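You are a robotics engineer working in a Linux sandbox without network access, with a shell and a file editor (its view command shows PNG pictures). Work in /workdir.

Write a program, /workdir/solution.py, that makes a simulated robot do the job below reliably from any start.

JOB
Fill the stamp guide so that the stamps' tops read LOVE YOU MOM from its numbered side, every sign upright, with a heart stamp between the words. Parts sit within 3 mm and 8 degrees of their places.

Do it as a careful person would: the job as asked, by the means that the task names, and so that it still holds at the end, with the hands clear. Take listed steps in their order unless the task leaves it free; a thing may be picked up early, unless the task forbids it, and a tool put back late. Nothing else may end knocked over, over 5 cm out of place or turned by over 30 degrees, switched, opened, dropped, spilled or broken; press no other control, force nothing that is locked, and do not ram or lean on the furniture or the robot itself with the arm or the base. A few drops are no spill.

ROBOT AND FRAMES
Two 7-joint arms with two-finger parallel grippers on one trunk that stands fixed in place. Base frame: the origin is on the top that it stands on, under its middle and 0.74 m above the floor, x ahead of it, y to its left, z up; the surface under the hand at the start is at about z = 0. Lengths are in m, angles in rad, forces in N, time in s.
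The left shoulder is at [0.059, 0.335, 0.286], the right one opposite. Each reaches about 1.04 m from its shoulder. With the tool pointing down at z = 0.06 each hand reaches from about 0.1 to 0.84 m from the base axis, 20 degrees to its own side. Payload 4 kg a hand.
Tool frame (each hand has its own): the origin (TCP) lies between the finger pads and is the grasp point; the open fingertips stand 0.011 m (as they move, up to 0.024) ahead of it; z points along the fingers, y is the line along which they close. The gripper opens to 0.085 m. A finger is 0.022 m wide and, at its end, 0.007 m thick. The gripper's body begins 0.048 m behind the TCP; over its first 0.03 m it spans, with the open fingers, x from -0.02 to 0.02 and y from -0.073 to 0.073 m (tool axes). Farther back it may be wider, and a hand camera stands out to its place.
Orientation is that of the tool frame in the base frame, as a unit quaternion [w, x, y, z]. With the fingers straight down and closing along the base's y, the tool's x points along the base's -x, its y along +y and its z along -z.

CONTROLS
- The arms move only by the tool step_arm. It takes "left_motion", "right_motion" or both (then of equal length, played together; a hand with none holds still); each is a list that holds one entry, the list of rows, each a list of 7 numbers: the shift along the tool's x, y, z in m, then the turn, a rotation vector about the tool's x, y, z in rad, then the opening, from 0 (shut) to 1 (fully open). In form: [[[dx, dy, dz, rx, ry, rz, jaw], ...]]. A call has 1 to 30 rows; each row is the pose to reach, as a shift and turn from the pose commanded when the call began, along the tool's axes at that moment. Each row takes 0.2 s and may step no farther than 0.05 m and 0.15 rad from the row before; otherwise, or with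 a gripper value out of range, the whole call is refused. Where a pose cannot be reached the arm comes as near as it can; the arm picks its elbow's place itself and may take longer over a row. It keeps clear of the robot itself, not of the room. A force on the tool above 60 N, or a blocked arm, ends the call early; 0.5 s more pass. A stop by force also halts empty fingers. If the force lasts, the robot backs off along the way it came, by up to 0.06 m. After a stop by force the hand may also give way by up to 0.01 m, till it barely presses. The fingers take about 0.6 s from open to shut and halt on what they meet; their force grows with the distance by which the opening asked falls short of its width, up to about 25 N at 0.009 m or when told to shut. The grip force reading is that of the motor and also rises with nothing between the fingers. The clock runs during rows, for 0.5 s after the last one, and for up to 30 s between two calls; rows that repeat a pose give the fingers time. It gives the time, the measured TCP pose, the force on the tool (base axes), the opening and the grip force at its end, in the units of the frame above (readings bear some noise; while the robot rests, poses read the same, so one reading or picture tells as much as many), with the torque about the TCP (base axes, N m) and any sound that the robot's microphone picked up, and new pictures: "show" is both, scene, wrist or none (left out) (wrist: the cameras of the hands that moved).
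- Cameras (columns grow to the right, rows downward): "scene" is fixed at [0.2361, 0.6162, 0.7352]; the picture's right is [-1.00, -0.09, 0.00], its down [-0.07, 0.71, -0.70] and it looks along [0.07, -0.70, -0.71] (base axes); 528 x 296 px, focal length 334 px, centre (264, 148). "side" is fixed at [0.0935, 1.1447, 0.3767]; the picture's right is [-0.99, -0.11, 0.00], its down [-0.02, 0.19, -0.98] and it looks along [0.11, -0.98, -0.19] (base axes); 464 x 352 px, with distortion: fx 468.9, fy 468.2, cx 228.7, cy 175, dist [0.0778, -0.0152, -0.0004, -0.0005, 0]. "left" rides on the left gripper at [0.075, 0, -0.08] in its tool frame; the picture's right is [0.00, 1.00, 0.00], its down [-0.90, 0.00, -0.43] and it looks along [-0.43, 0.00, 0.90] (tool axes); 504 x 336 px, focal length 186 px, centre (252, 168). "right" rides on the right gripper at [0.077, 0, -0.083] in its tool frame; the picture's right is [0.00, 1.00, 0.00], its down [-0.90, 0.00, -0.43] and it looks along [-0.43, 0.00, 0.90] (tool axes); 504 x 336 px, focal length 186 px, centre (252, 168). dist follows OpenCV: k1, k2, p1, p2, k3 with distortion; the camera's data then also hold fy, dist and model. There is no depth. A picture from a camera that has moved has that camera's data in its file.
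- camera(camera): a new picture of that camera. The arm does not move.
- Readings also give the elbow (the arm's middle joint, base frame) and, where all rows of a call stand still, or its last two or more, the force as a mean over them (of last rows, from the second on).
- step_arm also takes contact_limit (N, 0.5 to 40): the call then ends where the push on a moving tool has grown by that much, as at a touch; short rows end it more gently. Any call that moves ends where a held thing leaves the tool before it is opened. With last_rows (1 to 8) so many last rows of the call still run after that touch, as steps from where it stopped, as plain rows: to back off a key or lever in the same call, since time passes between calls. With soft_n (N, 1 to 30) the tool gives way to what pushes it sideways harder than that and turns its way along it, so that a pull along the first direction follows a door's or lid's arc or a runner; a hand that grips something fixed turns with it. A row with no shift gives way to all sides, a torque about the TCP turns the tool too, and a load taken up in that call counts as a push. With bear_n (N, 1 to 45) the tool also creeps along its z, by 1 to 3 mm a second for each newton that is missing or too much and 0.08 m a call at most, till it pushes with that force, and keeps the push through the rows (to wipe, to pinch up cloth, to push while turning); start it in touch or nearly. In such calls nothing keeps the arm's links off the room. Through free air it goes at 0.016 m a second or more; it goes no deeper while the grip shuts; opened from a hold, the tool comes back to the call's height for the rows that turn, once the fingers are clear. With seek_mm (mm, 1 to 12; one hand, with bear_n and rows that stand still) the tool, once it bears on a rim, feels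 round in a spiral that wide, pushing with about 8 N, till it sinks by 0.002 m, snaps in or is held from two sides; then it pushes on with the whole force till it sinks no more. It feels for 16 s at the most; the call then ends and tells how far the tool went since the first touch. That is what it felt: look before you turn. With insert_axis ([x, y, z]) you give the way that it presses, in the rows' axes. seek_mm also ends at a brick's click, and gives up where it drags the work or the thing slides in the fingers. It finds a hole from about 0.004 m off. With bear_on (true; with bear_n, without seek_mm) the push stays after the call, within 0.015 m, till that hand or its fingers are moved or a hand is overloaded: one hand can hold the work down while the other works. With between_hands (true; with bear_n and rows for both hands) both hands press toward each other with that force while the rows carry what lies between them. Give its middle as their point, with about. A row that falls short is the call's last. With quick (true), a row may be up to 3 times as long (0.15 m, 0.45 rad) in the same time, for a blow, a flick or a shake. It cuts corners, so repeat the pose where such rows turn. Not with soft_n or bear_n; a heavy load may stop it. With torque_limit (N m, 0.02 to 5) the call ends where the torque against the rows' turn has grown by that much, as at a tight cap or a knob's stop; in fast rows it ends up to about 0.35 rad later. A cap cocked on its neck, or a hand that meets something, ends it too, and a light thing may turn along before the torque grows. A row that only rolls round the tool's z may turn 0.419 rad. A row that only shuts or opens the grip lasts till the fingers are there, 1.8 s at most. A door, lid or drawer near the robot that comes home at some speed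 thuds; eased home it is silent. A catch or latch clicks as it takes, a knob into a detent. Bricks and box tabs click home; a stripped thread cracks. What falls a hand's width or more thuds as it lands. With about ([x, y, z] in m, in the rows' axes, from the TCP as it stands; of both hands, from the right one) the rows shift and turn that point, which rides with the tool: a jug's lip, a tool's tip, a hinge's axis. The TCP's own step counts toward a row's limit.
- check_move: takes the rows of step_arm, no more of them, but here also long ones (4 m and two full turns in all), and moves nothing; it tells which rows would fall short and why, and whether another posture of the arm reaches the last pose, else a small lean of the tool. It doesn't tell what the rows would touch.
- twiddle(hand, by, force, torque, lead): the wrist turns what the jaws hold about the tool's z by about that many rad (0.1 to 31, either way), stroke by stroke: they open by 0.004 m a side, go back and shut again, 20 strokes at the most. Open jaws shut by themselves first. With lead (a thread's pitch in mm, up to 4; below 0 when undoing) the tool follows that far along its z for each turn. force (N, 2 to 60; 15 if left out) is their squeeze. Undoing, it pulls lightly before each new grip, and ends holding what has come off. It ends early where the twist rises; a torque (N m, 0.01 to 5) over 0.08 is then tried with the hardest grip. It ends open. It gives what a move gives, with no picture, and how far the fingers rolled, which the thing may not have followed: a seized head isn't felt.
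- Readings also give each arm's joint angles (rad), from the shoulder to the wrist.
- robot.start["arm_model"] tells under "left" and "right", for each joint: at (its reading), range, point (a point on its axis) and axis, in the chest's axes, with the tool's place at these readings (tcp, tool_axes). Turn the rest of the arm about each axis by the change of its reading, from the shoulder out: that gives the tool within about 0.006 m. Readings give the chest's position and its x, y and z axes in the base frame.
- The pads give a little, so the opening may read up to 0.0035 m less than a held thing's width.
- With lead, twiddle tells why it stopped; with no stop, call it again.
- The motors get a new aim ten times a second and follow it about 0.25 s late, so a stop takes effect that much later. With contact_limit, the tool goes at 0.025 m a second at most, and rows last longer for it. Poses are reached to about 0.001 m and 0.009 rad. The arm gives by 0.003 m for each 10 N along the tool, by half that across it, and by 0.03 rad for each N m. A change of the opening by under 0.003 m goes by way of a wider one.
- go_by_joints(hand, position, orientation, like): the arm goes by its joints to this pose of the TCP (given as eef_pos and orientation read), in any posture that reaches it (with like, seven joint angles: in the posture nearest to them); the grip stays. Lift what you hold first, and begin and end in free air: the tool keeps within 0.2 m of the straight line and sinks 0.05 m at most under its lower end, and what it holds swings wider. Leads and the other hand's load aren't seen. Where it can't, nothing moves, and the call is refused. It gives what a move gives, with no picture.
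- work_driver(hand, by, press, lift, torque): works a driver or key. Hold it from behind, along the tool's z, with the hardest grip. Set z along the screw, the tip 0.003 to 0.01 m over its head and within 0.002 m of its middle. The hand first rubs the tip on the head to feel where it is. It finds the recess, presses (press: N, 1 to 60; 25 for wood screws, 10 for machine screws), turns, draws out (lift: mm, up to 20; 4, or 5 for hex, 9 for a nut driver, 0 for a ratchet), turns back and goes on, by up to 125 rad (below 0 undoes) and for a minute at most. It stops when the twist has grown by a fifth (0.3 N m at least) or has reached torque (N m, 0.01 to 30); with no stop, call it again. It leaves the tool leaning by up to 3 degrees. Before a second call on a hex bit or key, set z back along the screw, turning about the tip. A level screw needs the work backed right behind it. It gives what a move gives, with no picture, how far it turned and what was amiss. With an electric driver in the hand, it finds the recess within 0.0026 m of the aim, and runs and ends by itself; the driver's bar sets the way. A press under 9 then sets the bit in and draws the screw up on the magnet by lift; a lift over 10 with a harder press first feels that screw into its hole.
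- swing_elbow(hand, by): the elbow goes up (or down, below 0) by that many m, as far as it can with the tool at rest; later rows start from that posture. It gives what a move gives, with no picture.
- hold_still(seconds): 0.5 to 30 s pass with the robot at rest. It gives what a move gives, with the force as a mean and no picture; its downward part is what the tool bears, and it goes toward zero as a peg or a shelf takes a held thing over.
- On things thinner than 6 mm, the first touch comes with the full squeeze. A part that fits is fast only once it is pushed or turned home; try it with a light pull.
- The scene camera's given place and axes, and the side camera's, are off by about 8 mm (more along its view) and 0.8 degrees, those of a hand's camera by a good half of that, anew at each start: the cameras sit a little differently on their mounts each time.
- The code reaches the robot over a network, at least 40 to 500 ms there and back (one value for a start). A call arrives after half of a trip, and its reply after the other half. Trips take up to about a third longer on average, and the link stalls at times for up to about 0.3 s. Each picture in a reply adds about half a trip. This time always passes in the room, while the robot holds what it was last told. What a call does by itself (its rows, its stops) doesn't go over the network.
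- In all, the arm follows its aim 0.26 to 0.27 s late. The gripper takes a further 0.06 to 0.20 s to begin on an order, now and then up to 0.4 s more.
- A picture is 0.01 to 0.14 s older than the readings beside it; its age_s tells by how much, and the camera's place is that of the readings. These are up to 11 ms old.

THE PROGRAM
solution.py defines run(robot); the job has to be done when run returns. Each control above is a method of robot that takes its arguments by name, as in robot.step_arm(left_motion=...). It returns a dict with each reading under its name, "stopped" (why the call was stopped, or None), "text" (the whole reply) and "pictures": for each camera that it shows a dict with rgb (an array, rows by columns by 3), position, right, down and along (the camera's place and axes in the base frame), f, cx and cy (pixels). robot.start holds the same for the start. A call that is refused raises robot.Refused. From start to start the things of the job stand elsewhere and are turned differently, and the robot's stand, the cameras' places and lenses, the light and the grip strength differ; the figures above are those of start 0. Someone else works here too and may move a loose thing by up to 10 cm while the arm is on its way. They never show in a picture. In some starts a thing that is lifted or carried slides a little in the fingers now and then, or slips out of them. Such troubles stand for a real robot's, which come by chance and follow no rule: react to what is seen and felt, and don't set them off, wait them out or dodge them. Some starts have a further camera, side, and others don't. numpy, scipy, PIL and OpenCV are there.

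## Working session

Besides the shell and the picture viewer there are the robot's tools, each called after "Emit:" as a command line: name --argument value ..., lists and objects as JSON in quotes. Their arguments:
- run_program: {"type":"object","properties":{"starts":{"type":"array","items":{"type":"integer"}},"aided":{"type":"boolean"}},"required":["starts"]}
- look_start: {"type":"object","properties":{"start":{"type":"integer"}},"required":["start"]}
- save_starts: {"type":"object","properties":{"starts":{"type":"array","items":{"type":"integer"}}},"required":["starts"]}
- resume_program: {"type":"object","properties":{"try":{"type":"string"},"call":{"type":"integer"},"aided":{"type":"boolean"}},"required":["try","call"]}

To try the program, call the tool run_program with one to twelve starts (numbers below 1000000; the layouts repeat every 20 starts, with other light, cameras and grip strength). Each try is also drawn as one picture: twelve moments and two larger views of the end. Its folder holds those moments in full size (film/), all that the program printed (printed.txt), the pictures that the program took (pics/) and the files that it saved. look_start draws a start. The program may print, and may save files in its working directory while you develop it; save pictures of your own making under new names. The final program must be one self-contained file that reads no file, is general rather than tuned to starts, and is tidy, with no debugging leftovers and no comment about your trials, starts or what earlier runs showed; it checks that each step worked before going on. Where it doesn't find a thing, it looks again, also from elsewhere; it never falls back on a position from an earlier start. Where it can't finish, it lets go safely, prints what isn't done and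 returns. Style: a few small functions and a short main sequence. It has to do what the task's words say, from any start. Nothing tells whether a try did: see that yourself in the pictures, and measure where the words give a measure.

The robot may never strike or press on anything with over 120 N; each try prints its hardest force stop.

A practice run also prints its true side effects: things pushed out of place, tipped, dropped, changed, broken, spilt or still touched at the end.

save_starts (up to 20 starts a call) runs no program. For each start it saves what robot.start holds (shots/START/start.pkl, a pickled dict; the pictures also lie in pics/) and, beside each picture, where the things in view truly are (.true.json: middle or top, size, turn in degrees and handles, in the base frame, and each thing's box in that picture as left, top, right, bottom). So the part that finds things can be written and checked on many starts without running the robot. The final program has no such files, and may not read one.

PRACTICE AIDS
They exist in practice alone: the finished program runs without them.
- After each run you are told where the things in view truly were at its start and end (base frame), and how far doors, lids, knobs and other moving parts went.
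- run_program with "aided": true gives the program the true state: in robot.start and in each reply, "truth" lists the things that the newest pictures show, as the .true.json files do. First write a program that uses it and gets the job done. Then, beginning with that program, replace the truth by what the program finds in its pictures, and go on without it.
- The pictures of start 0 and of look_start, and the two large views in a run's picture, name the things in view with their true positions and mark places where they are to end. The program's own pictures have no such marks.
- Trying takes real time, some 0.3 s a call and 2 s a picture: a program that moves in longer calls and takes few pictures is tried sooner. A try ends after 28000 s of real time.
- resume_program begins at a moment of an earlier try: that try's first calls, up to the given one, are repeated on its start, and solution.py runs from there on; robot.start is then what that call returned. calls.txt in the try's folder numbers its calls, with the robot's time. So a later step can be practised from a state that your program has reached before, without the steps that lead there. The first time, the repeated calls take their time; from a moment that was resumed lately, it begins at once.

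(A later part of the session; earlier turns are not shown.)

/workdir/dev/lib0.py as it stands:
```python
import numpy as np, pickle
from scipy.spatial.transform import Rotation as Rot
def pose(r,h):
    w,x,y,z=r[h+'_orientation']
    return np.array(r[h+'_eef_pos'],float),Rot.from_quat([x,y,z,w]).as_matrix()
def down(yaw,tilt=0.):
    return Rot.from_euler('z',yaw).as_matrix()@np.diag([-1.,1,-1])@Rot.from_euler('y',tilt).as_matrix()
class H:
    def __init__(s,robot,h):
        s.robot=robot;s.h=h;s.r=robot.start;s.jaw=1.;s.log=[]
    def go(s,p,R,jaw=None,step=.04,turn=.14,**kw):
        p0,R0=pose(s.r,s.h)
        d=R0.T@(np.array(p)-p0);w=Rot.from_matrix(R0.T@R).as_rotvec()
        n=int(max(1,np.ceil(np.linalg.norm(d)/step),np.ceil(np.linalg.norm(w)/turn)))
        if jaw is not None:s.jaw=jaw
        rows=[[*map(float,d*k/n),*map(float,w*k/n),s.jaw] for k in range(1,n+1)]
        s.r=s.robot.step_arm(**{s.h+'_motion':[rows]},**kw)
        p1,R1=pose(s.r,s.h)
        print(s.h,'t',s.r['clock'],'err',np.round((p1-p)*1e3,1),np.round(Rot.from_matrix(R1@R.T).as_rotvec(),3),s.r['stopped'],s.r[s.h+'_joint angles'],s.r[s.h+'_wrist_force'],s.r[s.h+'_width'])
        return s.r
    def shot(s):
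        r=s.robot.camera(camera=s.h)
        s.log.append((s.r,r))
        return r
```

```bash
cd /workdir; mkdir -p data; for s in 2 4 6 9; do cp runs/004_start$s/log.pkl data/cal$s.pkl; done
cat > dev/v0.py <<'E'
import numpy as np, cv2, pickle
def camR(p): return np.array([p['right'],p['down'],p['along']]).T
def proj(p,P):
    q=(P-p['position'])@camR(p); return np.stack([p['f']*q[...,0]/q[...,2]+p['cx']-.5,p['f']*q[...,1]/q[...,2]+p['cy']-.5],-1)
def rect(p,c,yaw,w,h,res):
    u=(np.arange(int(w/res))+.5)*res-w/2; v=h/2-(np.arange(int(h/res))+.5)*res
    U,V=np.meshgrid(u,v); ex=np.array([np.cos(yaw),np.sin(yaw),0]); ey=np.array([-np.sin(yaw),np.cos(yaw),0])
    m=proj(p,np.array(c)+U[...,None]*ex+V[...,None]*ey).astype(np.float32)
    return cv2.remap(p['rgb'],m[...,0],m[...,1],cv2.INTER_CUBIC)
E
cat > dev/t1.py <<'E'
import sys; sys.path.insert(0,'dev')
from v0 import *
d=pickle.load(open('data/cal2.pkl','rb'))
rows=[]
for h in('left','right'):
    T={}
    for r,s in d[h]:
        for t in s['truth']:
            if t['size'][0]==.016 and (t['centre'][1]>0)==(h=='left'): T[tuple(t['centre'])]=t
    row=[]
    for c,t in T.items():
        top=np.array([c[0],c[1],.046])
        p=min((s['pictures'][h] for r,s in d[h]),key=lambda p:np.linalg.norm(p['position']-top))
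        row.append(rect(p,top,np.radians(t['yaw']),.03,.03,.0002))
    while len(row)<9: row.append(row[0]*0)
    rows.append(np.hstack(row))
g=d['g']
p=d['left'][14][1]['pictures']['left']
rows.append(rect(p,[g[0],g[1],.033],-np.pi/2,.27,.1,.0002))
cv2.imwrite('dev/a.png',np.vstack(rows)[...,::-1])
E
python3 dev/t1.py; fc-list | head -5
```

```text
Traceback (most recent call last):
  File "/workdir/dev/t1.py", line 9, in <module>
    if t['size'][0]==.016 and (t['centre'][1]>0)==(h=='left'): T[tuple(t['centre'])]=t
       ~^^^^^^^^
KeyError: 'size'
bash: fc-list: command not found
```

View /workdir/dev/a.png

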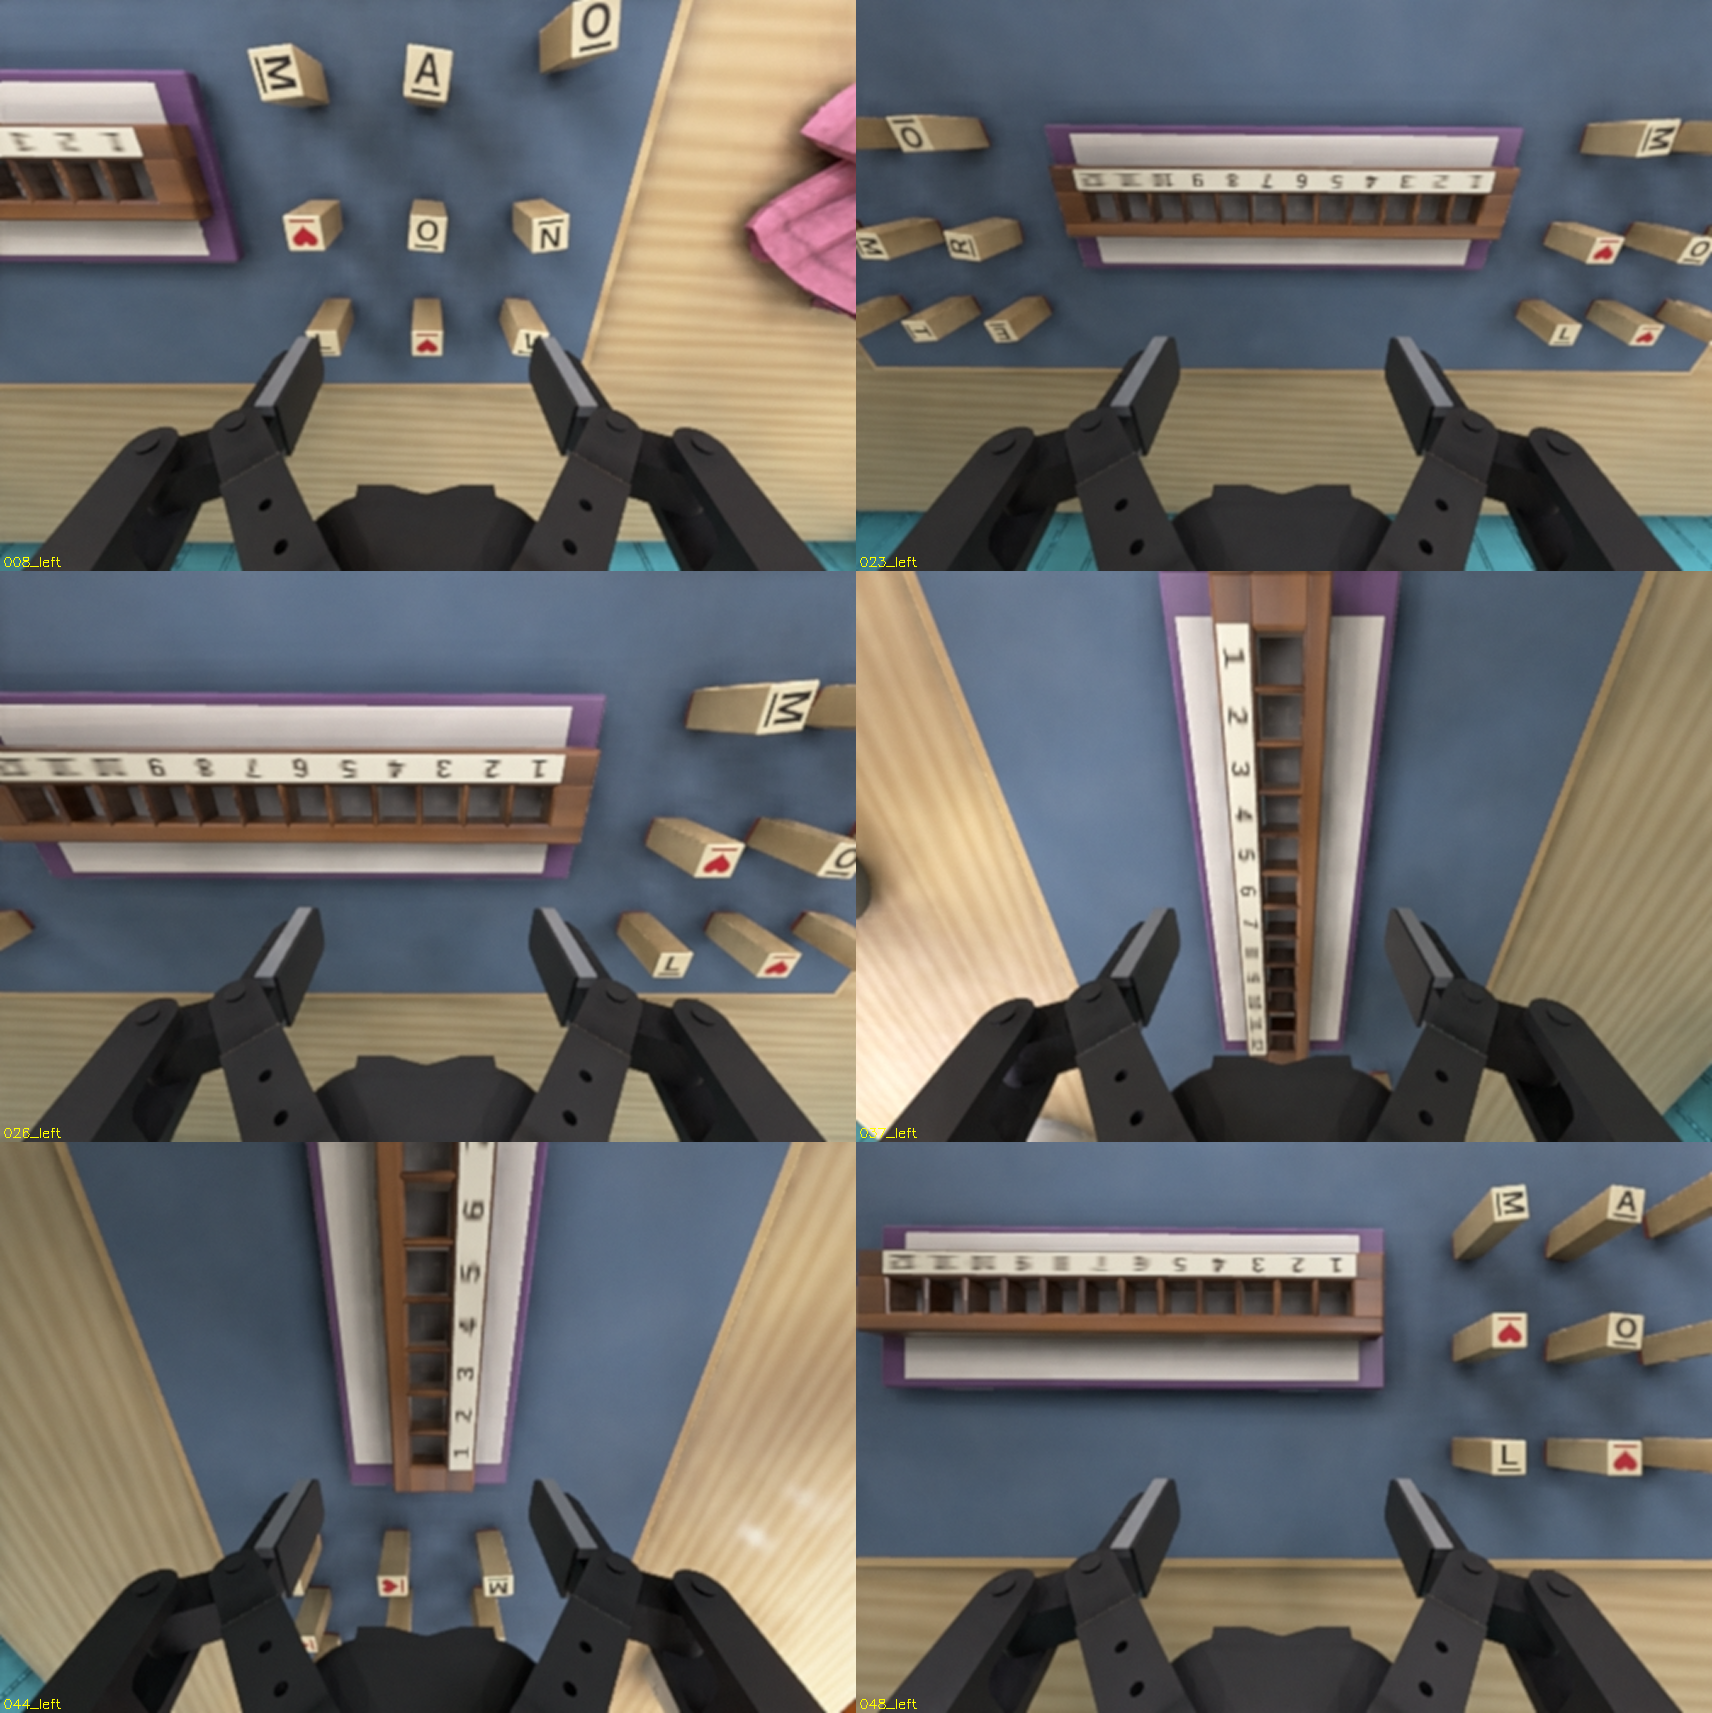

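```bash
cd /workdir; rm dev/a.png; python3 - <<'E'
import pickle
d=pickle.load(open('data/cal2.pkl','rb'))
S=set()
for h in('left','right'):
    for r,s in d[h]:
        for t in s['truth']:
            if t.get('size',[0])[0]!=.016: S.add(str(t))
print('\n'.join(S))
E
sed -i "s/t\['size'\]\[0\]/t.get('size',[0])[0]/" dev/t1.py; python3 dev/t1.py; find / -name "*.ttf" -o -name "*.otf" 2>/dev/null | head
```

```text
{'name': 'pink t-shirt', 'centre': [0.326, 0.577, 0.032], 'corners': [[0.222, 0.578, 0.011], [0.376, 0.462, 0.012], [0.435, 0.557, 0.006], [0.253, 0.673, 0.004]], 'top_z': 0.108, 'own_corners': [[0.24, 0.562, 0.002], [0.318, 0.581, 0.001], [0.374, 0.478, 0.001], [0.269, 0.65, 0.001]], 'lies_open': 0.2, 'neck': [0.415, 0.549, 0.002]}
{'name': 'letter stamp project board', 'centre': [0.35, 0.037, 0.004], 'size': [0.72, 0.3, 0.008], 'yaw': -90.0, 'tilt': 0, 'foot_top_z': [0.0, 0.008]}
{'name': 'stamp guide', 'centre': [0.35, 0.037, 0.021], 'size': [0.28, 0.09, 0.025], 'yaw': -90.0, 'tilt': 0, 'foot_top_z': [0.008, 0.033]}
```

View /workdir/dev/a.png

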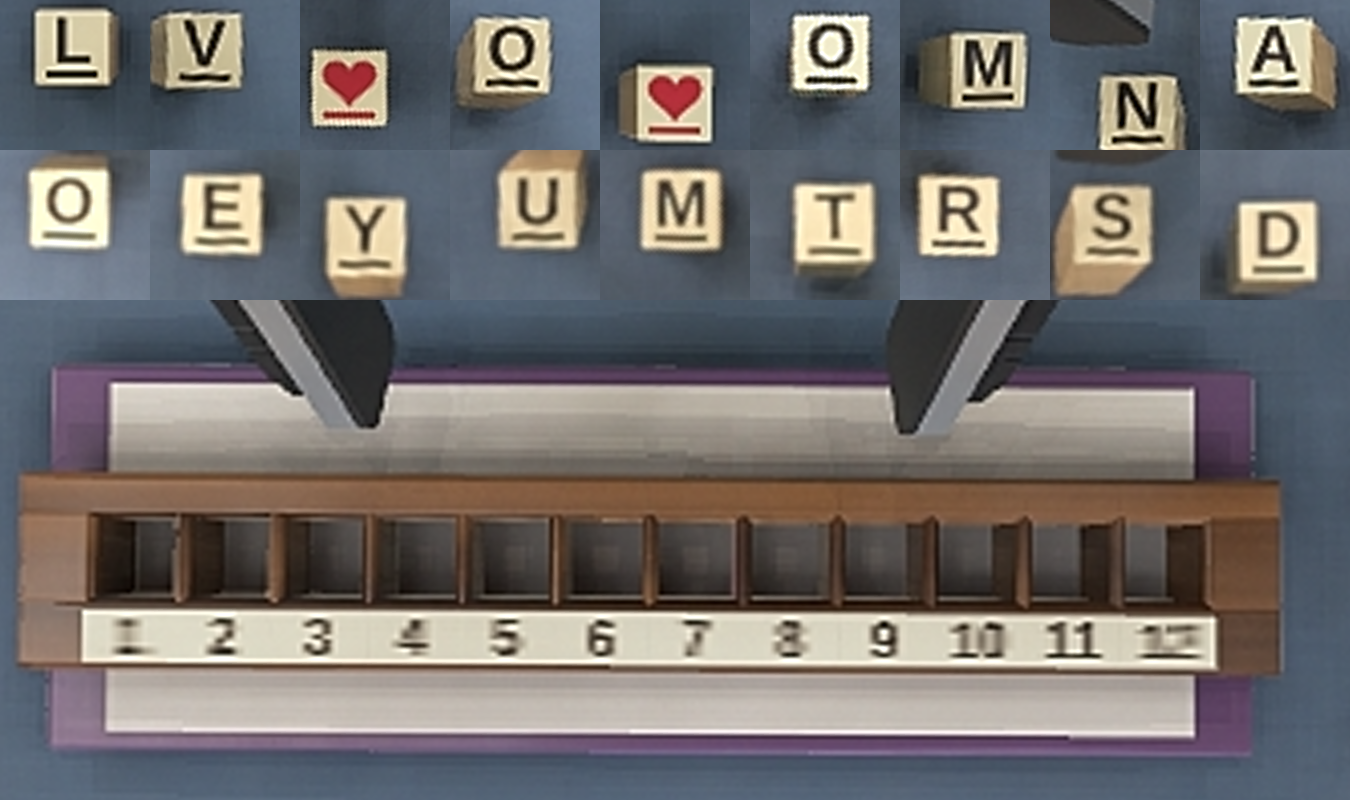

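```bash
cd /workdir; cat > dev/v1.py <<'E'
import numpy as np, cv2, pickle, functools
from scipy.spatial.transform import Rotation
from scipy.optimize import least_squares
from scipy import ndimage
import os, json
STROKES={
'L':[[(-2.3,5.4),(-2.3,-2.2),(2.8,-2.2)]],
'O':[[(0,5.4),(2.4,4.5),(3.6,1.6),(2.4,-1.4),(0,-2.3),(-2.4,-1.4),(-3.6,1.6),(-2.4,4.5),(0,5.4)]],
'V':[[(-3.2,5.4),(0,-2.3),(3.2,5.4)]],
'E':[[(2.8,5.3),(-2.6,5.3),(-2.6,-2.2),(3,-2.2)],[(-2.6,1.7),(2.5,1.7)]],
'Y':[[(-3,5.4),(0,1),(3,5.4)],[(0,1),(0,-2.3)]],
'U':[[(-3,5.4),(-3,0),(-2,-1.8),(0,-2.3),(2,-1.8),(3,0),(3,5.4)]],
'M':[[(-3.7,-2.3),(-3.4,5.4),(0,-2.2),(3.4,5.4),(3.7,-2.3)]],
'T':[[(-3,5.3),(3,5.3)],[(0,5.3),(0,-2.3)]],
'R':[[(-2.8,-2.3),(-2.8,5.3),(1.5,5.3),(2.9,3.4),(1.5,1.4),(-2.8,1.4)],[(.8,1.4),(3.2,-2.3)]],
'N':[[(-2.9,-2.3),(-2.7,5.4),(2.7,-2.3),(2.9,5.4)]],
'A':[[(-3.2,-2.3),(0,5.4),(3.2,-2.3)],[(-2,.2),(2,.2)]],
'D':[[(-2.8,-2.2),(-2.8,5.3),(.5,5.3),(2.6,4.1),(3.3,1.6),(2.6,-1),(.5,-2.2),(-2.8,-2.2)]],
'S':[[(2.6,4.2),(0,5.4),(-2.4,4.4),(-2.2,2.5),(2.3,.8),(2.7,-1.2),(0,-2.3),(-2.8,-1)]],
'*':[[(0,3.4),(1.4,5.2),(3.3,5.4),(5,3.8),(4.8,1.6),(0,-3.7),(-4.8,1.6),(-5,3.8),(-3.3,5.4),(-1.4,5.2)]],
}
BAR=[5.1,-5.3,.6]; PEN=1.4
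if os.path.exists('/workdir/dev/strokes.json'): STROKES,BAR,PEN=json.load(open('/workdir/dev/strokes.json'))
STEP=.5; AX=np.arange(-9.5,9.6,STEP); GX,GY=np.meshgrid(AX,-AX)
GRID=np.stack([GX,GY,0*GX],-1).reshape(-1,3)/1000
def ink(sign,X,Y,strokes=None,bar=None,pen=None,soft=.25):
    strokes=strokes or STROKES[sign]; bar=BAR if bar is None else bar; pen=pen or PEN
    P=np.stack([X,Y],-1); d=np.full(X.shape,99.)
    for s in strokes:
        s=np.array(s,float)
        if sign=='*': s=np.vstack([s,s[:1]]); wind=0
        for a,b in zip(s[:-1],s[1:]):
            t=np.clip((P-a)@(b-a)/((b-a)@(b-a)),0,1); d=np.minimum(d,np.linalg.norm(P-a-t[...,None]*(b-a),axis=-1))
            if sign=='*': wind=wind+np.angle(((P-a)@[1,1j]+1e-9)/((P-b)@[1,1j]+1e-9))
    d=np.where(abs(wind)>1,-d,d) if sign=='*' else d-pen/2
    d=np.minimum(d,np.maximum(abs(X)-bar[0],abs(Y-bar[1])-bar[2]))
    return np.clip(.5-d/soft,0,1)
FA=np.arange(-13,13.1,.25); FX,FY=np.meshgrid(FA,-FA)
@functools.lru_cache(None)
def basis(sign,blur):
    inside=np.clip(.5+(8-np.maximum(abs(FX),abs(FY)))/.25,0,1)
    L=[inside]+[(1-inside)*(.5+.5*np.sign(a-abs(b))) for a,b in((FX,FY),(-FX,FY),(FY,FX),(-FY,FX))]+[ink(sign,FX,FY)]
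    B=np.array([cv2.GaussianBlur(l,(0,0),blur/.25)[14:-14:2,14:-14:2].ravel() for l in L]).T
    Q,R=np.linalg.qr(B); return Q*np.sign(np.diag(R))
def rz(a): return Rotation.from_rotvec([0,0,a]).as_matrix()
class View:
    def __init__(s,p,fix=np.zeros(6)):
        s.p=p; s.rgb=p['rgb']; s.gray=ndimage.spline_filter(p['rgb'].astype(float)@[.2,.6,.2]); s.set(fix)
    def set(s,fix):
        p=s.p; R=np.array([p['right'],p['down'],p['along']]).T
        s.pos=p['position']+R@fix[:3]; s.R=R@Rotation.from_rotvec(fix[3:6]).as_matrix(); s.f=p['f']; s.c=np.array([p['cx'],p['cy']])-.5; s.k=0
        if len(fix)>6: s.f*=1+fix[6]; s.c=s.c+fix[7:9]*100; s.k=fix[9]
    def project(s,P):
        q=(P-s.pos)@s.R; u=q[...,:2]/np.maximum(q[...,2:],1e-4); return s.f*u*(1+s.k*(u*u).sum(-1,keepdims=True))+s.c
    def hit(s,uv,z):
        d=s.R@[*((uv-s.c)/s.f),1]; return s.pos+d*(z-s.pos[2])/d[2]
    def sample(s,P):
        uv=s.project(P); return ndimage.map_coordinates(s.gray,[uv[...,1],uv[...,0]],order=3,prefilter=False,mode='nearest')
    def inside(s,P,m=2):
        uv=s.project(P); return (uv>m).all(-1)&(uv<np.array(s.rgb.shape[1::-1])-1-m).all(-1)
    def rect(s,c,yaw,w,h,res):
        u=(np.arange(round(w/res))+.5)*res-w/2; v=h/2-(np.arange(round(h/res))+.5)*res
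        U,V=np.meshgrid(u,v); m=s.project(np.array(c)+np.stack([U,V,0*U],-1)@rz(yaw).T).astype(np.float32)
        return cv2.remap(s.rgb,m[...,0],m[...,1],cv2.INTER_CUBIC)
def blur_of(v,c): return round(float(np.linalg.norm(c-v.pos)/v.f*1000*.7),1)
def score(Q,g):
    k=g@Q; rest=(g*g).sum(-1)-(k[...,:-1]**2).sum(-1); return -k[...,-1]/np.sqrt(rest+1e-6)
def refine(v,sign,c,yaw):
    Q=basis(sign,blur_of(v,c))
    def g(x): return v.sample(c+[x[0]/1000,x[1]/1000,0]+GRID@rz(yaw+x[2]/8).T)
    def res(x):
        a=g(x); return a-Q@(a@Q)
    x=least_squares(res,np.zeros(3),diff_step=None,method='lm',xtol=1e-3,ftol=1e-4).x
    return c+[x[0]/1000,x[1]/1000,0],yaw+x[2]/8,score(Q,g(x))
def near(v,c,yaw,signs):
    best=(-1,)
    sh=np.array([(a,b,0) for a in np.arange(-9,9.1,1) for b in np.arange(-9,9.1,1)])/1000
    G=v.sample(c+sh[:,None]+GRID@rz(yaw).T)
    for s in signs:
        sc=score(basis(s,blur_of(v,c)),G); i=sc.argmax()
        if sc[i]>best[0]: best=(sc[i],s,c+sh[i])
    return (best[1],*refine(v,best[1],best[2],yaw))
E
cat > dev/t2.py <<'E'
import sys; sys.path.insert(0,'dev')
from v1 import *
from lib0 import pose
np.set_printoptions(precision=2,suppress=True,linewidth=160)
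out={}
for n in (2,4,6,9):
  d=pickle.load(open(f'data/cal{n}.pkl','rb'))
  for h in('left','right'):
    T={}
    for r,s in d[h]:
        for t in s['truth']:
            if t.get('size',[0])[0]==.016 and (t['centre'][1]>0)==(h=='left'): T[tuple(t['centre'])]=t
    T=list(T.values()); V=[View(s['pictures'][h]) for r,s in d[h]]
    mount=np.array([pose(r,h)[1].T@(v.pos-pose(r,h)[0]) for (r,s),v in zip(d[h],V)])*1e3
    obs=[]
    for i,v in enumerate(V[:12]):
        for j,t in enumerate(T):
            c=np.array([*t['centre'][:2],.046])
            if not v.inside(c,25): continue
            s,c2,y,sc=near(v,c,np.radians(t['yaw']),STROKES)
            if sc>.8: obs.append((i,j,v.project(c2),s,y,sc))
    tc=np.array([[*t['centre'][:2],.046] for t in T])
    def res(x,nf,free):
        for v in V: v.set(x[:nf])
        P=tc.copy()
        if free: P[:,:2]+=x[nf+1:].reshape(-1,2); P[:,2]+=x[nf]
        return np.concatenate([V[i].project(P[j])-uv for i,j,uv,*_ in obs])
    print(n,h,len(obs),'score',np.median([o[5] for o in obs]).round(3),'mount',mount.mean(0),mount.std(0))
    for nf,free in((10,0),(6,1),(6,0)):
        o=least_squares(res,np.zeros(nf+free*(1+2*len(T))),args=(nf,free),loss='soft_l1',f_scale=.3,x_scale=1e-3)
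        print('  ',o.x[:nf+free]*1e3,'rms px',np.sqrt(np.mean(o.fun**2)).round(3), (o.x[nf+1:].reshape(-1,2).mean(0)*1e3 if free else ''))
    r=o.fun.reshape(-1,2); I=np.array([o[0] for o in obs])
    pv=np.array([r[I==i].mean(0) for i in set(I)]); print('   per view mean std',pv.std(0),'within',np.concatenate([r[I==i]-r[I==i].mean(0) for i in set(I)]).std(0))
    out[n,h]=(o.x,T,obs)
pickle.dump(out,open('data/fix.pkl','wb'))
E
time python3 dev/t2.py
```

```text
2 left 16 score 0.82 mount [ 76.85   0.04 -82.79] [0.17 0.14 0.2 ]
   [ -5.77  -0.18 -12.83 -12.97   4.83  -6.25  15.21   3.65   0.42  20.19] rms px 0.257 
   [-4.94  1.22 -9.18 -4.55 -0.8  -3.69 -0.5 ] rms px 0.056 [-0.16  0.08]
   [ -5.85  -0.19  -9.96 -13.24   3.39  -6.05] rms px 0.264 
   per view mean std [0.27 0.19] within [0.08 0.12]
2 right 92 score 0.885 mount [ 77.07   0.3  -83.26] [0.3  0.35 0.2 ]
   [-1.82  2.39 -5.79  1.87  1.82 -6.7  -3.34  7.03 12.48  2.21] rms px 0.352 
   [-2.01  0.76 -6.46 -0.65  0.33 -6.31  0.59] rms px 0.119 [0.16 0.44]
   [-2.27  1.95 -6.03  5.39  1.18 -6.72] rms px 0.368 
   per view mean std [0.38 0.25] within [0.17 0.14]
4 left 13 score 0.812 mount [ 76.76   0.01 -82.79] [0.16 0.23 0.19]
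   [-1.86  0.66  0.05  1.41 -0.47 -2.29 25.94 13.88 -5.08 18.83] rms px 0.356 
   [-3.26  1.15  4.46  1.04  1.13 -2.83 -0.19] rms px 0.158 [0.07 0.08]
   [-2.77  0.7   4.47 -0.32 -1.01 -2.51] rms px 0.386 
   per view mean std [0.28 0.46] within [0.13 0.11]
4 right 92 score 0.897 mount [ 77.25  -0.09 -83.33] [0.28 0.4  0.23]
   [  2.16   2.52  -3.11 -10.69   7.71  -6.35  -4.59  27.22  23.22   2.19] rms px 0.745 
   [ -0.16  -0.08  -3.45 -10.51   7.4   -5.85   0.1 ] rms px 0.114 [-0.28  1.03]
   [ 0.22  1.6  -3.51 -4.78  6.42 -6.21] rms px 0.793 
   per view mean std [0.73 0.72] within [0.23 0.21]
6 left 56 score 0.875 mount [ 76.86   0.   -82.91] [0.17 0.18 0.14]
   [-2.02 -1.08  4.38  1.58 -6.5  -7.92  3.76 -4.01 -6.33  3.61] rms px 0.406 
   [-1.56 -0.48  5.35  2.48 -6.69 -8.62 -0.17] rms px 0.187 [14.16  1.67]
   [-1.94 -0.8   5.04  0.37 -5.04 -7.83] rms px 0.412 
   per view mean std [0.34 0.18] within [0.35 0.26]
6 right 45 score 0.827 mount [ 76.69   0.16 -83.42] [0.33 0.36 0.15]
   [ 1.28 -1.72  1.11  0.15 -0.35  6.16  1.47  5.18  0.55  1.79] rms px 0.332 
   [ 1.07 -1.22  1.41  2.48 -0.96  3.48  0.31] rms px 0.156 [ 1.31 -2.03]
   [ 0.92 -1.7   1.45  0.58 -0.59  6.19] rms px 0.335 
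   per view mean std [0.26 0.26] within [0.2  0.21]
9 left 45 score 0.861 mount [ 76.71   0.04 -82.82] [0.14 0.16 0.15]
   [-0.38 -1.46  9.93  6.85 -1.82  2.72  4.47 -8.61 -2.09  1.86] rms px 0.477 
   [ 0.22 -1.3  10.29  6.96 -1.49  4.   -0.14] rms px 0.193 [ 0.16 -0.01]
   [-0.05 -1.47 10.54  5.86  0.29  2.63] rms px 0.483 
   per view mean std [0.17 0.26] within [0.51 0.34]
9 right 10 score 0.826 mount [ 77.44  -0.17 -83.35] [0.28 0.56 0.25]
   [-2.04  2.33  8.53  9.94 13.93 -1.24 19.75 65.72  1.83 12.78] rms px 0.376 
   [-7.57 -1.5  12.22 -8.68 12.89 -0.26  1.91] rms px 0.059 [-14.97   0.64]
   [-8.26  1.37 12.21  5.91 18.75 -0.86] rms px 0.751 
   per view mean std [0.54 0.54] within [0.55 0.16]
real	1m11.145s
user	2m10.444s
sys	0m3.353s
```

```bash
cd /workdir; cat > dev/t3.py <<'E'
import sys; sys.path.insert(0,'dev')
import v1
from v1 import *
from collections import Counter,defaultdict
F=pickle.load(open('data/fix.pkl','rb'))
FG=np.stack([FX,FY,0*FX],-1)/1000
acc=defaultdict(list); dy=defaultdict(list); scs=defaultdict(list)
for n in (2,4,6,9):
  d=pickle.load(open(f'data/cal{n}.pkl','rb'))
  for h in('left','right'):
    fix,T,_=F[n,h]; V=[View(s['pictures'][h],fix[:6]) for r,s in d[h]][1:12]
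    for t in T:
        c=np.array([*t['centre'][:2],.046]); y=np.radians(t['yaw'])
        vs=sorted([v for v in V if v.inside(c,25) and v.project(c)[1]<185],key=lambda v:np.linalg.norm(v.pos-c))[:5]
        lab=Counter(max(STROKES,key=lambda s:refine(v,s,c,y)[2]) for v in vs[:1]).most_common(1)[0][0]
        for v in vs:
            c2,y2,sc=refine(v,lab,c,y); scs[lab].append(sc)
            if sc<.6: continue
            g=v.sample(c2+FG@rz(y).T); m=(abs(FX)<7)&(abs(FY)<7)
            acc[lab].append(g/np.percentile(g[m],80)); dy[lab].append(np.degrees(y2-y))
A={k:np.mean(a,0) for k,a in acc.items()}
for k in A: print(k,len(acc[k]),'yaw err',np.mean(dy[k]).round(2),np.std(dy[k]).round(2),'score',np.percentile(scs[k],[0,10,50]).round(2))
pickle.dump(A,open('data/avg.pkl','wb'))
ims=[cv2.resize(np.clip(a*220,0,255),None,fx=2,fy=2,interpolation=cv2.INTER_CUBIC) for a in A.values()]
cv2.imwrite('dev/a.png',np.vstack([np.hstack(ims[:7]),np.hstack(ims[7:14])]))
E
export OMP_NUM_THREADS=1 OPENBLAS_NUM_THREADS=1; time python3 dev/t3.py
```

```text
L 20 yaw err 0.41 0.22 score [0.81 0.83 0.87]
V 10 yaw err -0.15 0.21 score [0.8  0.81 0.82]
* 40 yaw err 0.19 0.38 score [0.8  0.81 0.89]
O 51 yaw err 0.33 0.35 score [0.72 0.75 0.82]
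M 40 yaw err 0.29 0.31 score [0.71 0.72 0.82]
N 14 yaw err -0.43 0.19 score [0.75 0.76 0.79]
A 20 yaw err -0.1 0.14 score [0.73 0.75 0.81]
E 20 yaw err 0.22 0.18 score [0.81 0.84 0.89]
Y 10 yaw err 0.79 0.15 score [0.85 0.86 0.9 ]
U 11 yaw err 0.53 0.28 score [0.86 0.87 0.91]
T 20 yaw err 0.6 0.31 score [0.83 0.84 0.87]
R 20 yaw err -0.59 0.3 score [0.8  0.81 0.84]
S 14 yaw err 0.92 0.18 score [0.76 0.77 0.8 ]
D 20 yaw err 0.72 0.24 score [0.83 0.84 0.87][ WARN:0@14.056] global loadsave.cpp:1063 imwrite_ Unsupported depth image for selected encoder is fallbacked to CV_8U.

real	0m14.318s
user	0m13.915s
sys	0m0.245s
```

View /workdir/dev/a.png

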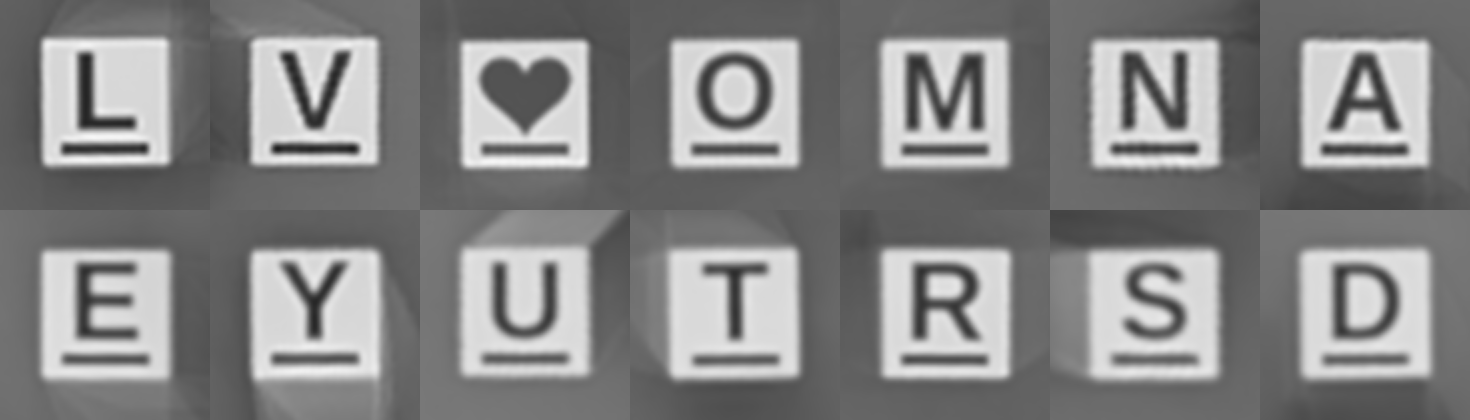

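```bash
cd /workdir; cat > dev/t4.py <<'E'
import sys; sys.path.insert(0,'dev')
import v1
from v1 import *
A=pickle.load(open('data/avg.pkl','rb'))
S0=dict(STROKES)
if len(S0['O'][0])<12:
    S0['O']=[[(4*np.sin(a),1.5+4*np.cos(a)) for a in np.linspace(0,2*np.pi,13)]]
    S0['S']=[[(3,4),(1.6,5.3),(-1.4,5.4),(-2.8,4),(-2.2,2.5),(2.3,.8),(3.2,-1),(1.6,-2.4),(-1.6,-2.4),(-3.2,-1)]]
    S0['*']=[[(0,3.8),(1.4,5.6),(3.6,5.7),(5.6,3.8),(5.2,1.4),(1.6,-2),(0,-4.2),(-1.6,-2),(-5.2,1.4),(-5.6,3.8),(-3.6,5.7),(-1.4,5.6)]]
m=(abs(FX)<9.6)&(abs(FY)<9.6); out={}; bars=[]; ims=[]
for k,a in A.items():
    n=[len(s) for s in S0[k]]; p0=np.concatenate([np.array(s,float).ravel() for s in S0[k]])
    def un(x):
        o=[];i=0
        for c in n: o.append(x[i:i+2*c].reshape(-1,2)); i+=2*c
        return o
    def model(x):
        c,s=np.cos(x[2]/8),np.sin(x[2]/8); X=c*(FX-x[0])+s*(FY-x[1]); Y=-s*(FX-x[0])+c*(FY-x[1])
        inside=np.clip(.5+(x[8]-np.maximum(abs(X),abs(Y)))/.25,0,1)
        L=[inside]+[(1-inside)*(.5+.5*np.sign(a-abs(b))) for a,b in((FX,FY),(-FX,FY),(FY,FX),(-FY,FX))]+[ink(k,X,Y,un(x[9:]),x[4:7],x[7])]
        B=np.array([cv2.GaussianBlur(l,(21,21),x[3]/.25)[m] for l in L]).T
        return B@np.linalg.lstsq(B,a[m],rcond=None)[0]
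    x0=np.r_[0,0,0,.4,BAR,1.6,8,p0]
    o=least_squares(lambda x:np.r_[model(x)-a[m],.03*(x-x0),10*(x[7]-1.6),10*x[2]],x0,max_nfev=25)
    print(k,o.x[:9].round(2),np.sqrt(np.mean(o.fun**2)).round(3)); out[k]=[s.round(1).tolist() for s in un(o.x[9:])]; bars.append(o.x[4:7])
json.dump([out,np.median(bars,0).round(2).tolist(),1.6],open('dev/strokes.json','w'))
E
export OMP_NUM_THREADS=1 OPENBLAS_NUM_THREADS=1; python3 dev/t4.py >/dev/null; python3 dev/t3.py >/dev/null; python3 dev/t4.py; python3 dev/t3.py; cat dev/strokes.json | tr -d ' '; python3 dev/t2.py
```

```text
L [-0.01  0.05  0.03  0.3   5.44 -5.87  0.6   1.63  7.96] 0.04
V [-0.01  0.07  0.    0.28  5.46 -5.9   0.65  1.6   7.94] 0.046
* [-0.   -0.04  0.02  0.3   5.46 -5.63  0.64  1.6   7.94] 0.023
O [ 0.   -0.01  0.02  0.35  5.47 -5.75  0.61  1.61  7.97] 0.024
M [ 0.01  0.03  0.02  0.36  5.43 -5.81  0.64  1.62  7.99] 0.06
N [-0.   -0.06  0.01  0.34  5.49 -5.64  0.65  1.61  7.95] 0.042
A [ 0.01 -0.   -0.01  0.33  5.46 -5.75  0.64  1.59  7.95] 0.046
E [ 0.02 -0.05 -0.    0.38  5.45 -5.57  0.58  1.57  8.05] 0.029
Y [-0.01 -0.11  0.03  0.39  5.44 -5.55  0.53  1.59  8.1 ] 0.033
U [-0.02  0.05  0.02  0.42  5.43 -5.87  0.55  1.59  8.02] 0.025
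T [-0.03  0.05  0.05  0.41  5.42 -5.83  0.54  1.58  8.12] 0.029
R [ 0.01 -0.   -0.02  0.38  5.44 -5.76  0.59  1.59  8.05] 0.03
S [-0.01 -0.03  0.02  0.42  5.43 -5.65  0.6   1.57  8.07] 0.031
D [-0.   -0.    0.04  0.42  5.39 -5.75  0.56  1.58  8.05] 0.027
L 20 yaw err 0.26 0.18 score [0.85 0.87 0.92]
V 10 yaw err 0.09 0.21 score [0.84 0.85 0.87]
* 40 yaw err 0.21 0.37 score [0.86 0.88 0.94]
O 51 yaw err 0.29 0.34 score [0.84 0.89 0.96]
M 40 yaw err 0.27 0.29 score [0.81 0.83 0.93]
N 14 yaw err 0.06 0.11 score [0.84 0.85 0.89]
A 20 yaw err -0.04 0.12 score [0.82 0.84 0.91]
E 20 yaw err -0.12 0.17 score [0.87 0.9  0.95]
Y 10 yaw err 0.38 0.15 score [0.88 0.88 0.92]
U 11 yaw err 0.37 0.26 score [0.9  0.9  0.96]
T 20 yaw err 0.7 0.3 score [0.9  0.9  0.93]
R 20 yaw err -0.24 0.26 score [0.91 0.92 0.96]
S 14 yaw err 0.46 0.2 score [0.88 0.89 0.93]
D 20 yaw err 0.63 0.23 score [0.91 0.92 0.96]
[{"L":[[[-2.5,5.5],[-2.5,-2.6],[3.0,-2.7]]],"V":[[[-3.4,5.6],[0.0,-3.3],[3.6,5.6]]],"*":[[[0.0,4.1],[1.7,5.8],[4.3,5.7],[5.9,3.6],[5.2,1.1],[1.0,-2.6],[0.1,-4.0],[-0.9,-2.6],[-5.2,1.2],[-5.8,3.7],[-4.1,5.7],[-1.6,5.8]]],"O":[[[0.6,5.6],[2.4,5.0],[3.5,3.5],[3.8,1.0],[3.1,-1.1],[1.7,-2.3],[-0.2,-2.6],[-1.9,-2.2],[-3.3,-1.1],[-3.9,1.3],[-3.5,3.7],[-2.5,4.9],[-0.8,5.6]]],"M":[[[-4.2,-2.7],[-3.6,6.1],[-0.0,-2.3],[3.6,6.1],[4.2,-2.7]]],"N":[[[-3.4,-2.6],[-3.2,6.2],[3.0,-2.9],[3.2,5.8]]],"A":[[[-3.8,-2.7],[-0.0,6.4],[3.6,-2.7]],[[-2.4,-0.0],[2.0,-0.1]]],"E":[[[3.1,5.8],[-2.8,5.8],[-2.8,-2.3],[3.3,-2.4]],[[-2.6,1.8],[2.7,1.8]]],"Y":[[[-3.3,5.9],[-0.2,1.0],[2.9,6.0]],[[-0.2,1.0],[-0.2,-2.4]]],"U":[[[-3.2,5.5],[-3.2,-0.9],[-1.9,-2.3],[0.1,-2.7],[2.0,-2.2],[3.1,-0.7],[3.1,5.5]]],"T":[[[-3.1,5.5],[3.5,5.5]],[[0.1,5.3],[0.2,-2.7]]],"R":[[[-3.2,-2.6],[-3.3,5.6],[2.2,5.5],[3.5,3.3],[1.7,1.0],[-2.8,1.2]],[[0.7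,1.0],[3.3,-2.7]]],"S":[[[2.9,4.7],[1.2,5.7],[-1.2,5.7],[-2.8,4.6],[-2.4,2.6],[2.9,0.9],[3.3,-1.1],[1.8,-2.4],[-1.2,-2.4],[-3.1,-1.2]]],"D":[[[-3.2,-2.2],[-3.3,5.5],[0.7,5.5],[2.9,4.1],[3.5,1.4],[2.7,-1.2],[0.7,-2.5],[-3.4,-2.4]]]},[5.44,-5.75,0.6],1.6]2 left 5 score 0.823 mount [ 76.85   0.04 -82.79] [0.17 0.14 0.2 ]
   [ -6.95  -0.63 -13.7  -22.75  35.92  -4.2    8.88  53.32  14.73 103.73] rms px 0.0 
   [-4.58  1.07 -5.05 -1.16 -6.4  -1.3  -3.28] rms px 0.0 [ 0.11 -0.27]
   [ -6.89  -1.69  -9.75 -20.5    8.14  -5.69] rms px 0.079 
   per view mean std [0.01 0.02] within [0.03 0.1 ]
2 right 92 score 0.89 mount [ 77.07   0.3  -83.26] [0.3  0.35 0.2 ]
   [-1.72  2.44 -5.99  3.03  1.54 -7.24 -2.79  7.39 10.52  2.86] rms px 0.361 
   [-2.02  0.77 -6.47 -0.59  0.39 -6.32  0.59] rms px 0.121 [0.15 0.48]
   [-2.23  2.05 -6.13  5.92  1.02 -7.21] rms px 0.375 
   per view mean std [0.4  0.27] within [0.15 0.11]
4 left 91 score 0.863 mount [ 76.76   0.01 -82.79] [0.16 0.23 0.19]
   [ -3.    -0.38   3.44   0.41   1.1   -1.65   5.97   5.07 -16.75   0.82] rms px 0.381 
   [-3.18  1.31  4.42  1.32  0.54 -2.34 -0.28] rms px 0.139 [-0.14  0.48]
   [-3.27  0.51  4.25 -1.82  0.36 -1.68] rms px 0.413 
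   per view mean std [0.37 0.38] within [0.17 0.15]
4 right 92 score 0.941 mount [ 77.25  -0.09 -83.33] [0.28 0.4  0.23]
   [ 2.27  2.59 -3.26 -9.94  7.66 -6.81 -4.04 28.22 22.19  2.43] rms px 0.765 
   [ -0.17  -0.08  -3.45 -10.49   7.46  -5.86   0.1 ] rms px 0.115 [-0.29  1.07]
   [ 0.29  1.73 -3.57 -4.23  6.1  -6.68] rms px 0.811 
   per view mean std [0.76 0.74] within [0.21 0.17]
6 left 96 score 0.928 mount [ 76.86   0.   -82.91] [0.17 0.18 0.14]
   [-2.29 -1.04  4.22  2.29 -6.32 -7.2   5.14 -5.84 -7.53  1.59] rms px 0.279 
   [-1.63 -0.42  5.34  2.78 -6.16 -8.4  -0.15] rms px 0.17 [-0.32  0.02]
   [-1.86 -0.64  5.01  1.35 -6.26 -7.19] rms px 0.297 
   per view mean std [0.33 0.19] within [0.12 0.1 ]
6 right 94 score 0.898 mount [ 76.69   0.16 -83.42] [0.33 0.36 0.15]
   [ 0.95 -1.66  1.34  3.64 -1.17  4.8  -0.16 -0.69 -5.79  1.69] rms px 0.24 
   [ 1.1  -1.21  1.43  2.66 -1.21  3.61  0.27] rms px 0.153 [ 0.17 -0.18]
   [ 0.93 -1.37  1.4   2.59 -0.74  4.82] rms px 0.246 
   per view mean std [0.23 0.23] within [0.09 0.09]
9 left 94 score 0.894 mount [ 76.71   0.04 -82.82] [0.14 0.16 0.15]
   [ 0.35 -1.72 10.02  4.71 -1.95  3.85  1.1   0.1  -0.83  0.26] rms px 0.229 
   [ 0.44 -1.61 10.3   5.03 -2.55  3.43 -0.17] rms px 0.151 [-0.02  0.01]
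   [ 0.35 -1.69 10.18  4.51 -1.98  3.85] rms px 0.23 
   per view mean std [0.12 0.14] within [0.23 0.14]
9 right 69 score 0.854 mount [ 77.44  -0.17 -83.35] [0.28 0.56 0.25]
   [-5.5   0.79 12.99 -0.93  8.83 -1.25 -5.76 15.14  7.72  1.88] rms px 0.547 
   [-6.7  -0.62 12.14 -3.87  7.6  -1.98  0.7 ] rms px 0.149 [-0.24  0.72]
   [-6.72  0.45 12.37  0.7   9.41 -1.39] rms px 0.585 
   per view mean std [0.55 0.36] within [0.29 0.27][ WARN:0@12.495] global loadsave.cpp:1063 imwrite_ Unsupported depth image for selected encoder is fallbacked to CV_8U.
[ WARN:0@12.263] global loadsave.cpp:1063 imwrite_ Unsupported depth image for selected encoder is fallbacked to CV_8U.
```

```bash
cd /workdir; cat > dev/t5.py <<'E'
import sys; sys.path.insert(0,'dev')
from v1 import *
from lib0 import pose
np.set_printoptions(precision=2,suppress=True,linewidth=160)
for n in (4,9):
  d=pickle.load(open(f'data/cal{n}.pkl','rb'))
  for h in('left','right'):
    A=[];b=[];W=[];C=[]
    for r,s in d[h][:19]:
        p,R=pose(r,h); pic=s['pictures'][h]; Rc=np.array([pic['right'],pic['down'],pic['along']]).T
        A.append(np.hstack([Rc,np.eye(3)])); b.append(pic['position']-p); W.append(Rotation.from_matrix(R.T@Rc).as_rotvec()); C.append(Rc.T@(pic['position']-p))
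    A=np.vstack(A);b=np.concatenate(b); x=np.linalg.lstsq(A,b,rcond=None)[0]
    print(n,h,x*1e3,'res',(A@x-b).reshape(-1,3).std(0)*1e3,'rot',np.mean(W,0).round(4).tolist(),np.std(W,0)*1e3,'camframe std',np.std(C,0)*1e3)
    if n==9 and h=='right': print(((A@x-b).reshape(-1,3)*1e3).T)
F=pickle.load(open('data/fix.pkl','rb'))
d=pickle.load(open(f'data/cal4.pkl','rb')); g=d['g']; fix=np.array([-3.18,1.31,4.42,1.32,.54,-2.34])/1e3
rows=[]
for i in (12,13,14,15,16,18):
    v=View(d['left'][i][1]['pictures']['left'],fix); im=v.rect([*g,.033],-np.pi/2,.3,.05,.0002).copy(); print(i,(v.pos-[*g,.033])@rz(-np.pi/2)*1e3)
    for x in range(0,1500,50): cv2.line(im,(x,0),(x,8 if x%250 else 16),(255,255,0))
    for y in range(25,250,25): cv2.line(im,(0,y),(30 if y==125 else 10,y),(255,255,0))
    rows.append(im)
cv2.imwrite('dev/a.png',np.vstack(rows)[...,::-1])
E
python3 dev/t5.py
```

```text
4 left [   0.01  -33.65 -107.95    0.03    0.23   -0.14] res [0.15 0.15 0.16] rot [-0.35, -0.3493, 1.5428] [1.56 1.49 0.87] camframe std [0.22 0.19 0.17]
4 right [  -0.02  -33.63 -108.19   -0.25    0.7     0.17] res [0.14 0.17 0.16] rot [-0.3482, -0.3477, 1.543] [1.63 1.43 0.79] camframe std [0.51 0.45 0.18]
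9 left [   0.12  -33.62 -107.83    0.04   -0.06   -0.09] res [0.19 0.14 0.14] rot [-0.3485, -0.3483, 1.5421] [1.   1.26 0.8 ] camframe std [0.16 0.19 0.13]
9 right [  -0.05  -33.58 -108.04   -0.35    0.64    0.47] res [0.16 0.16 0.12] rot [-0.3492, -0.3496, 1.5424] [1.18 0.95 0.82] camframe std [0.53 0.31 0.17]
[[-0.14 -0.09 -0.08 -0.04  0.01 -0.03  0.04  0.09 -0.17  0.15  0.06  0.04 -0.3   0.05 -0.13  0.39  0.22  0.17 -0.24]
 [-0.27 -0.01  0.19 -0.15  0.   -0.    0.02  0.12  0.29  0.15 -0.19  0.08 -0.04 -0.12 -0.01  0.2   0.09 -0.34 -0.01]
 [-0.24  0.12 -0.22  0.18 -0.02 -0.02  0.05  0.13 -0.06 -0.15  0.04  0.12 -0.08 -0.04  0.26 -0.03 -0.03 -0.03  0.03]]
12 [-82.39   4.88 145.87]
13 [-77.33   1.78 145.46]
14 [  3.17   1.68 145.06]
15 [ 82.49   1.68 145.98]
16 [ 78.93   3.18 145.77]
18 [ -2.3   12.18 134.24]
```

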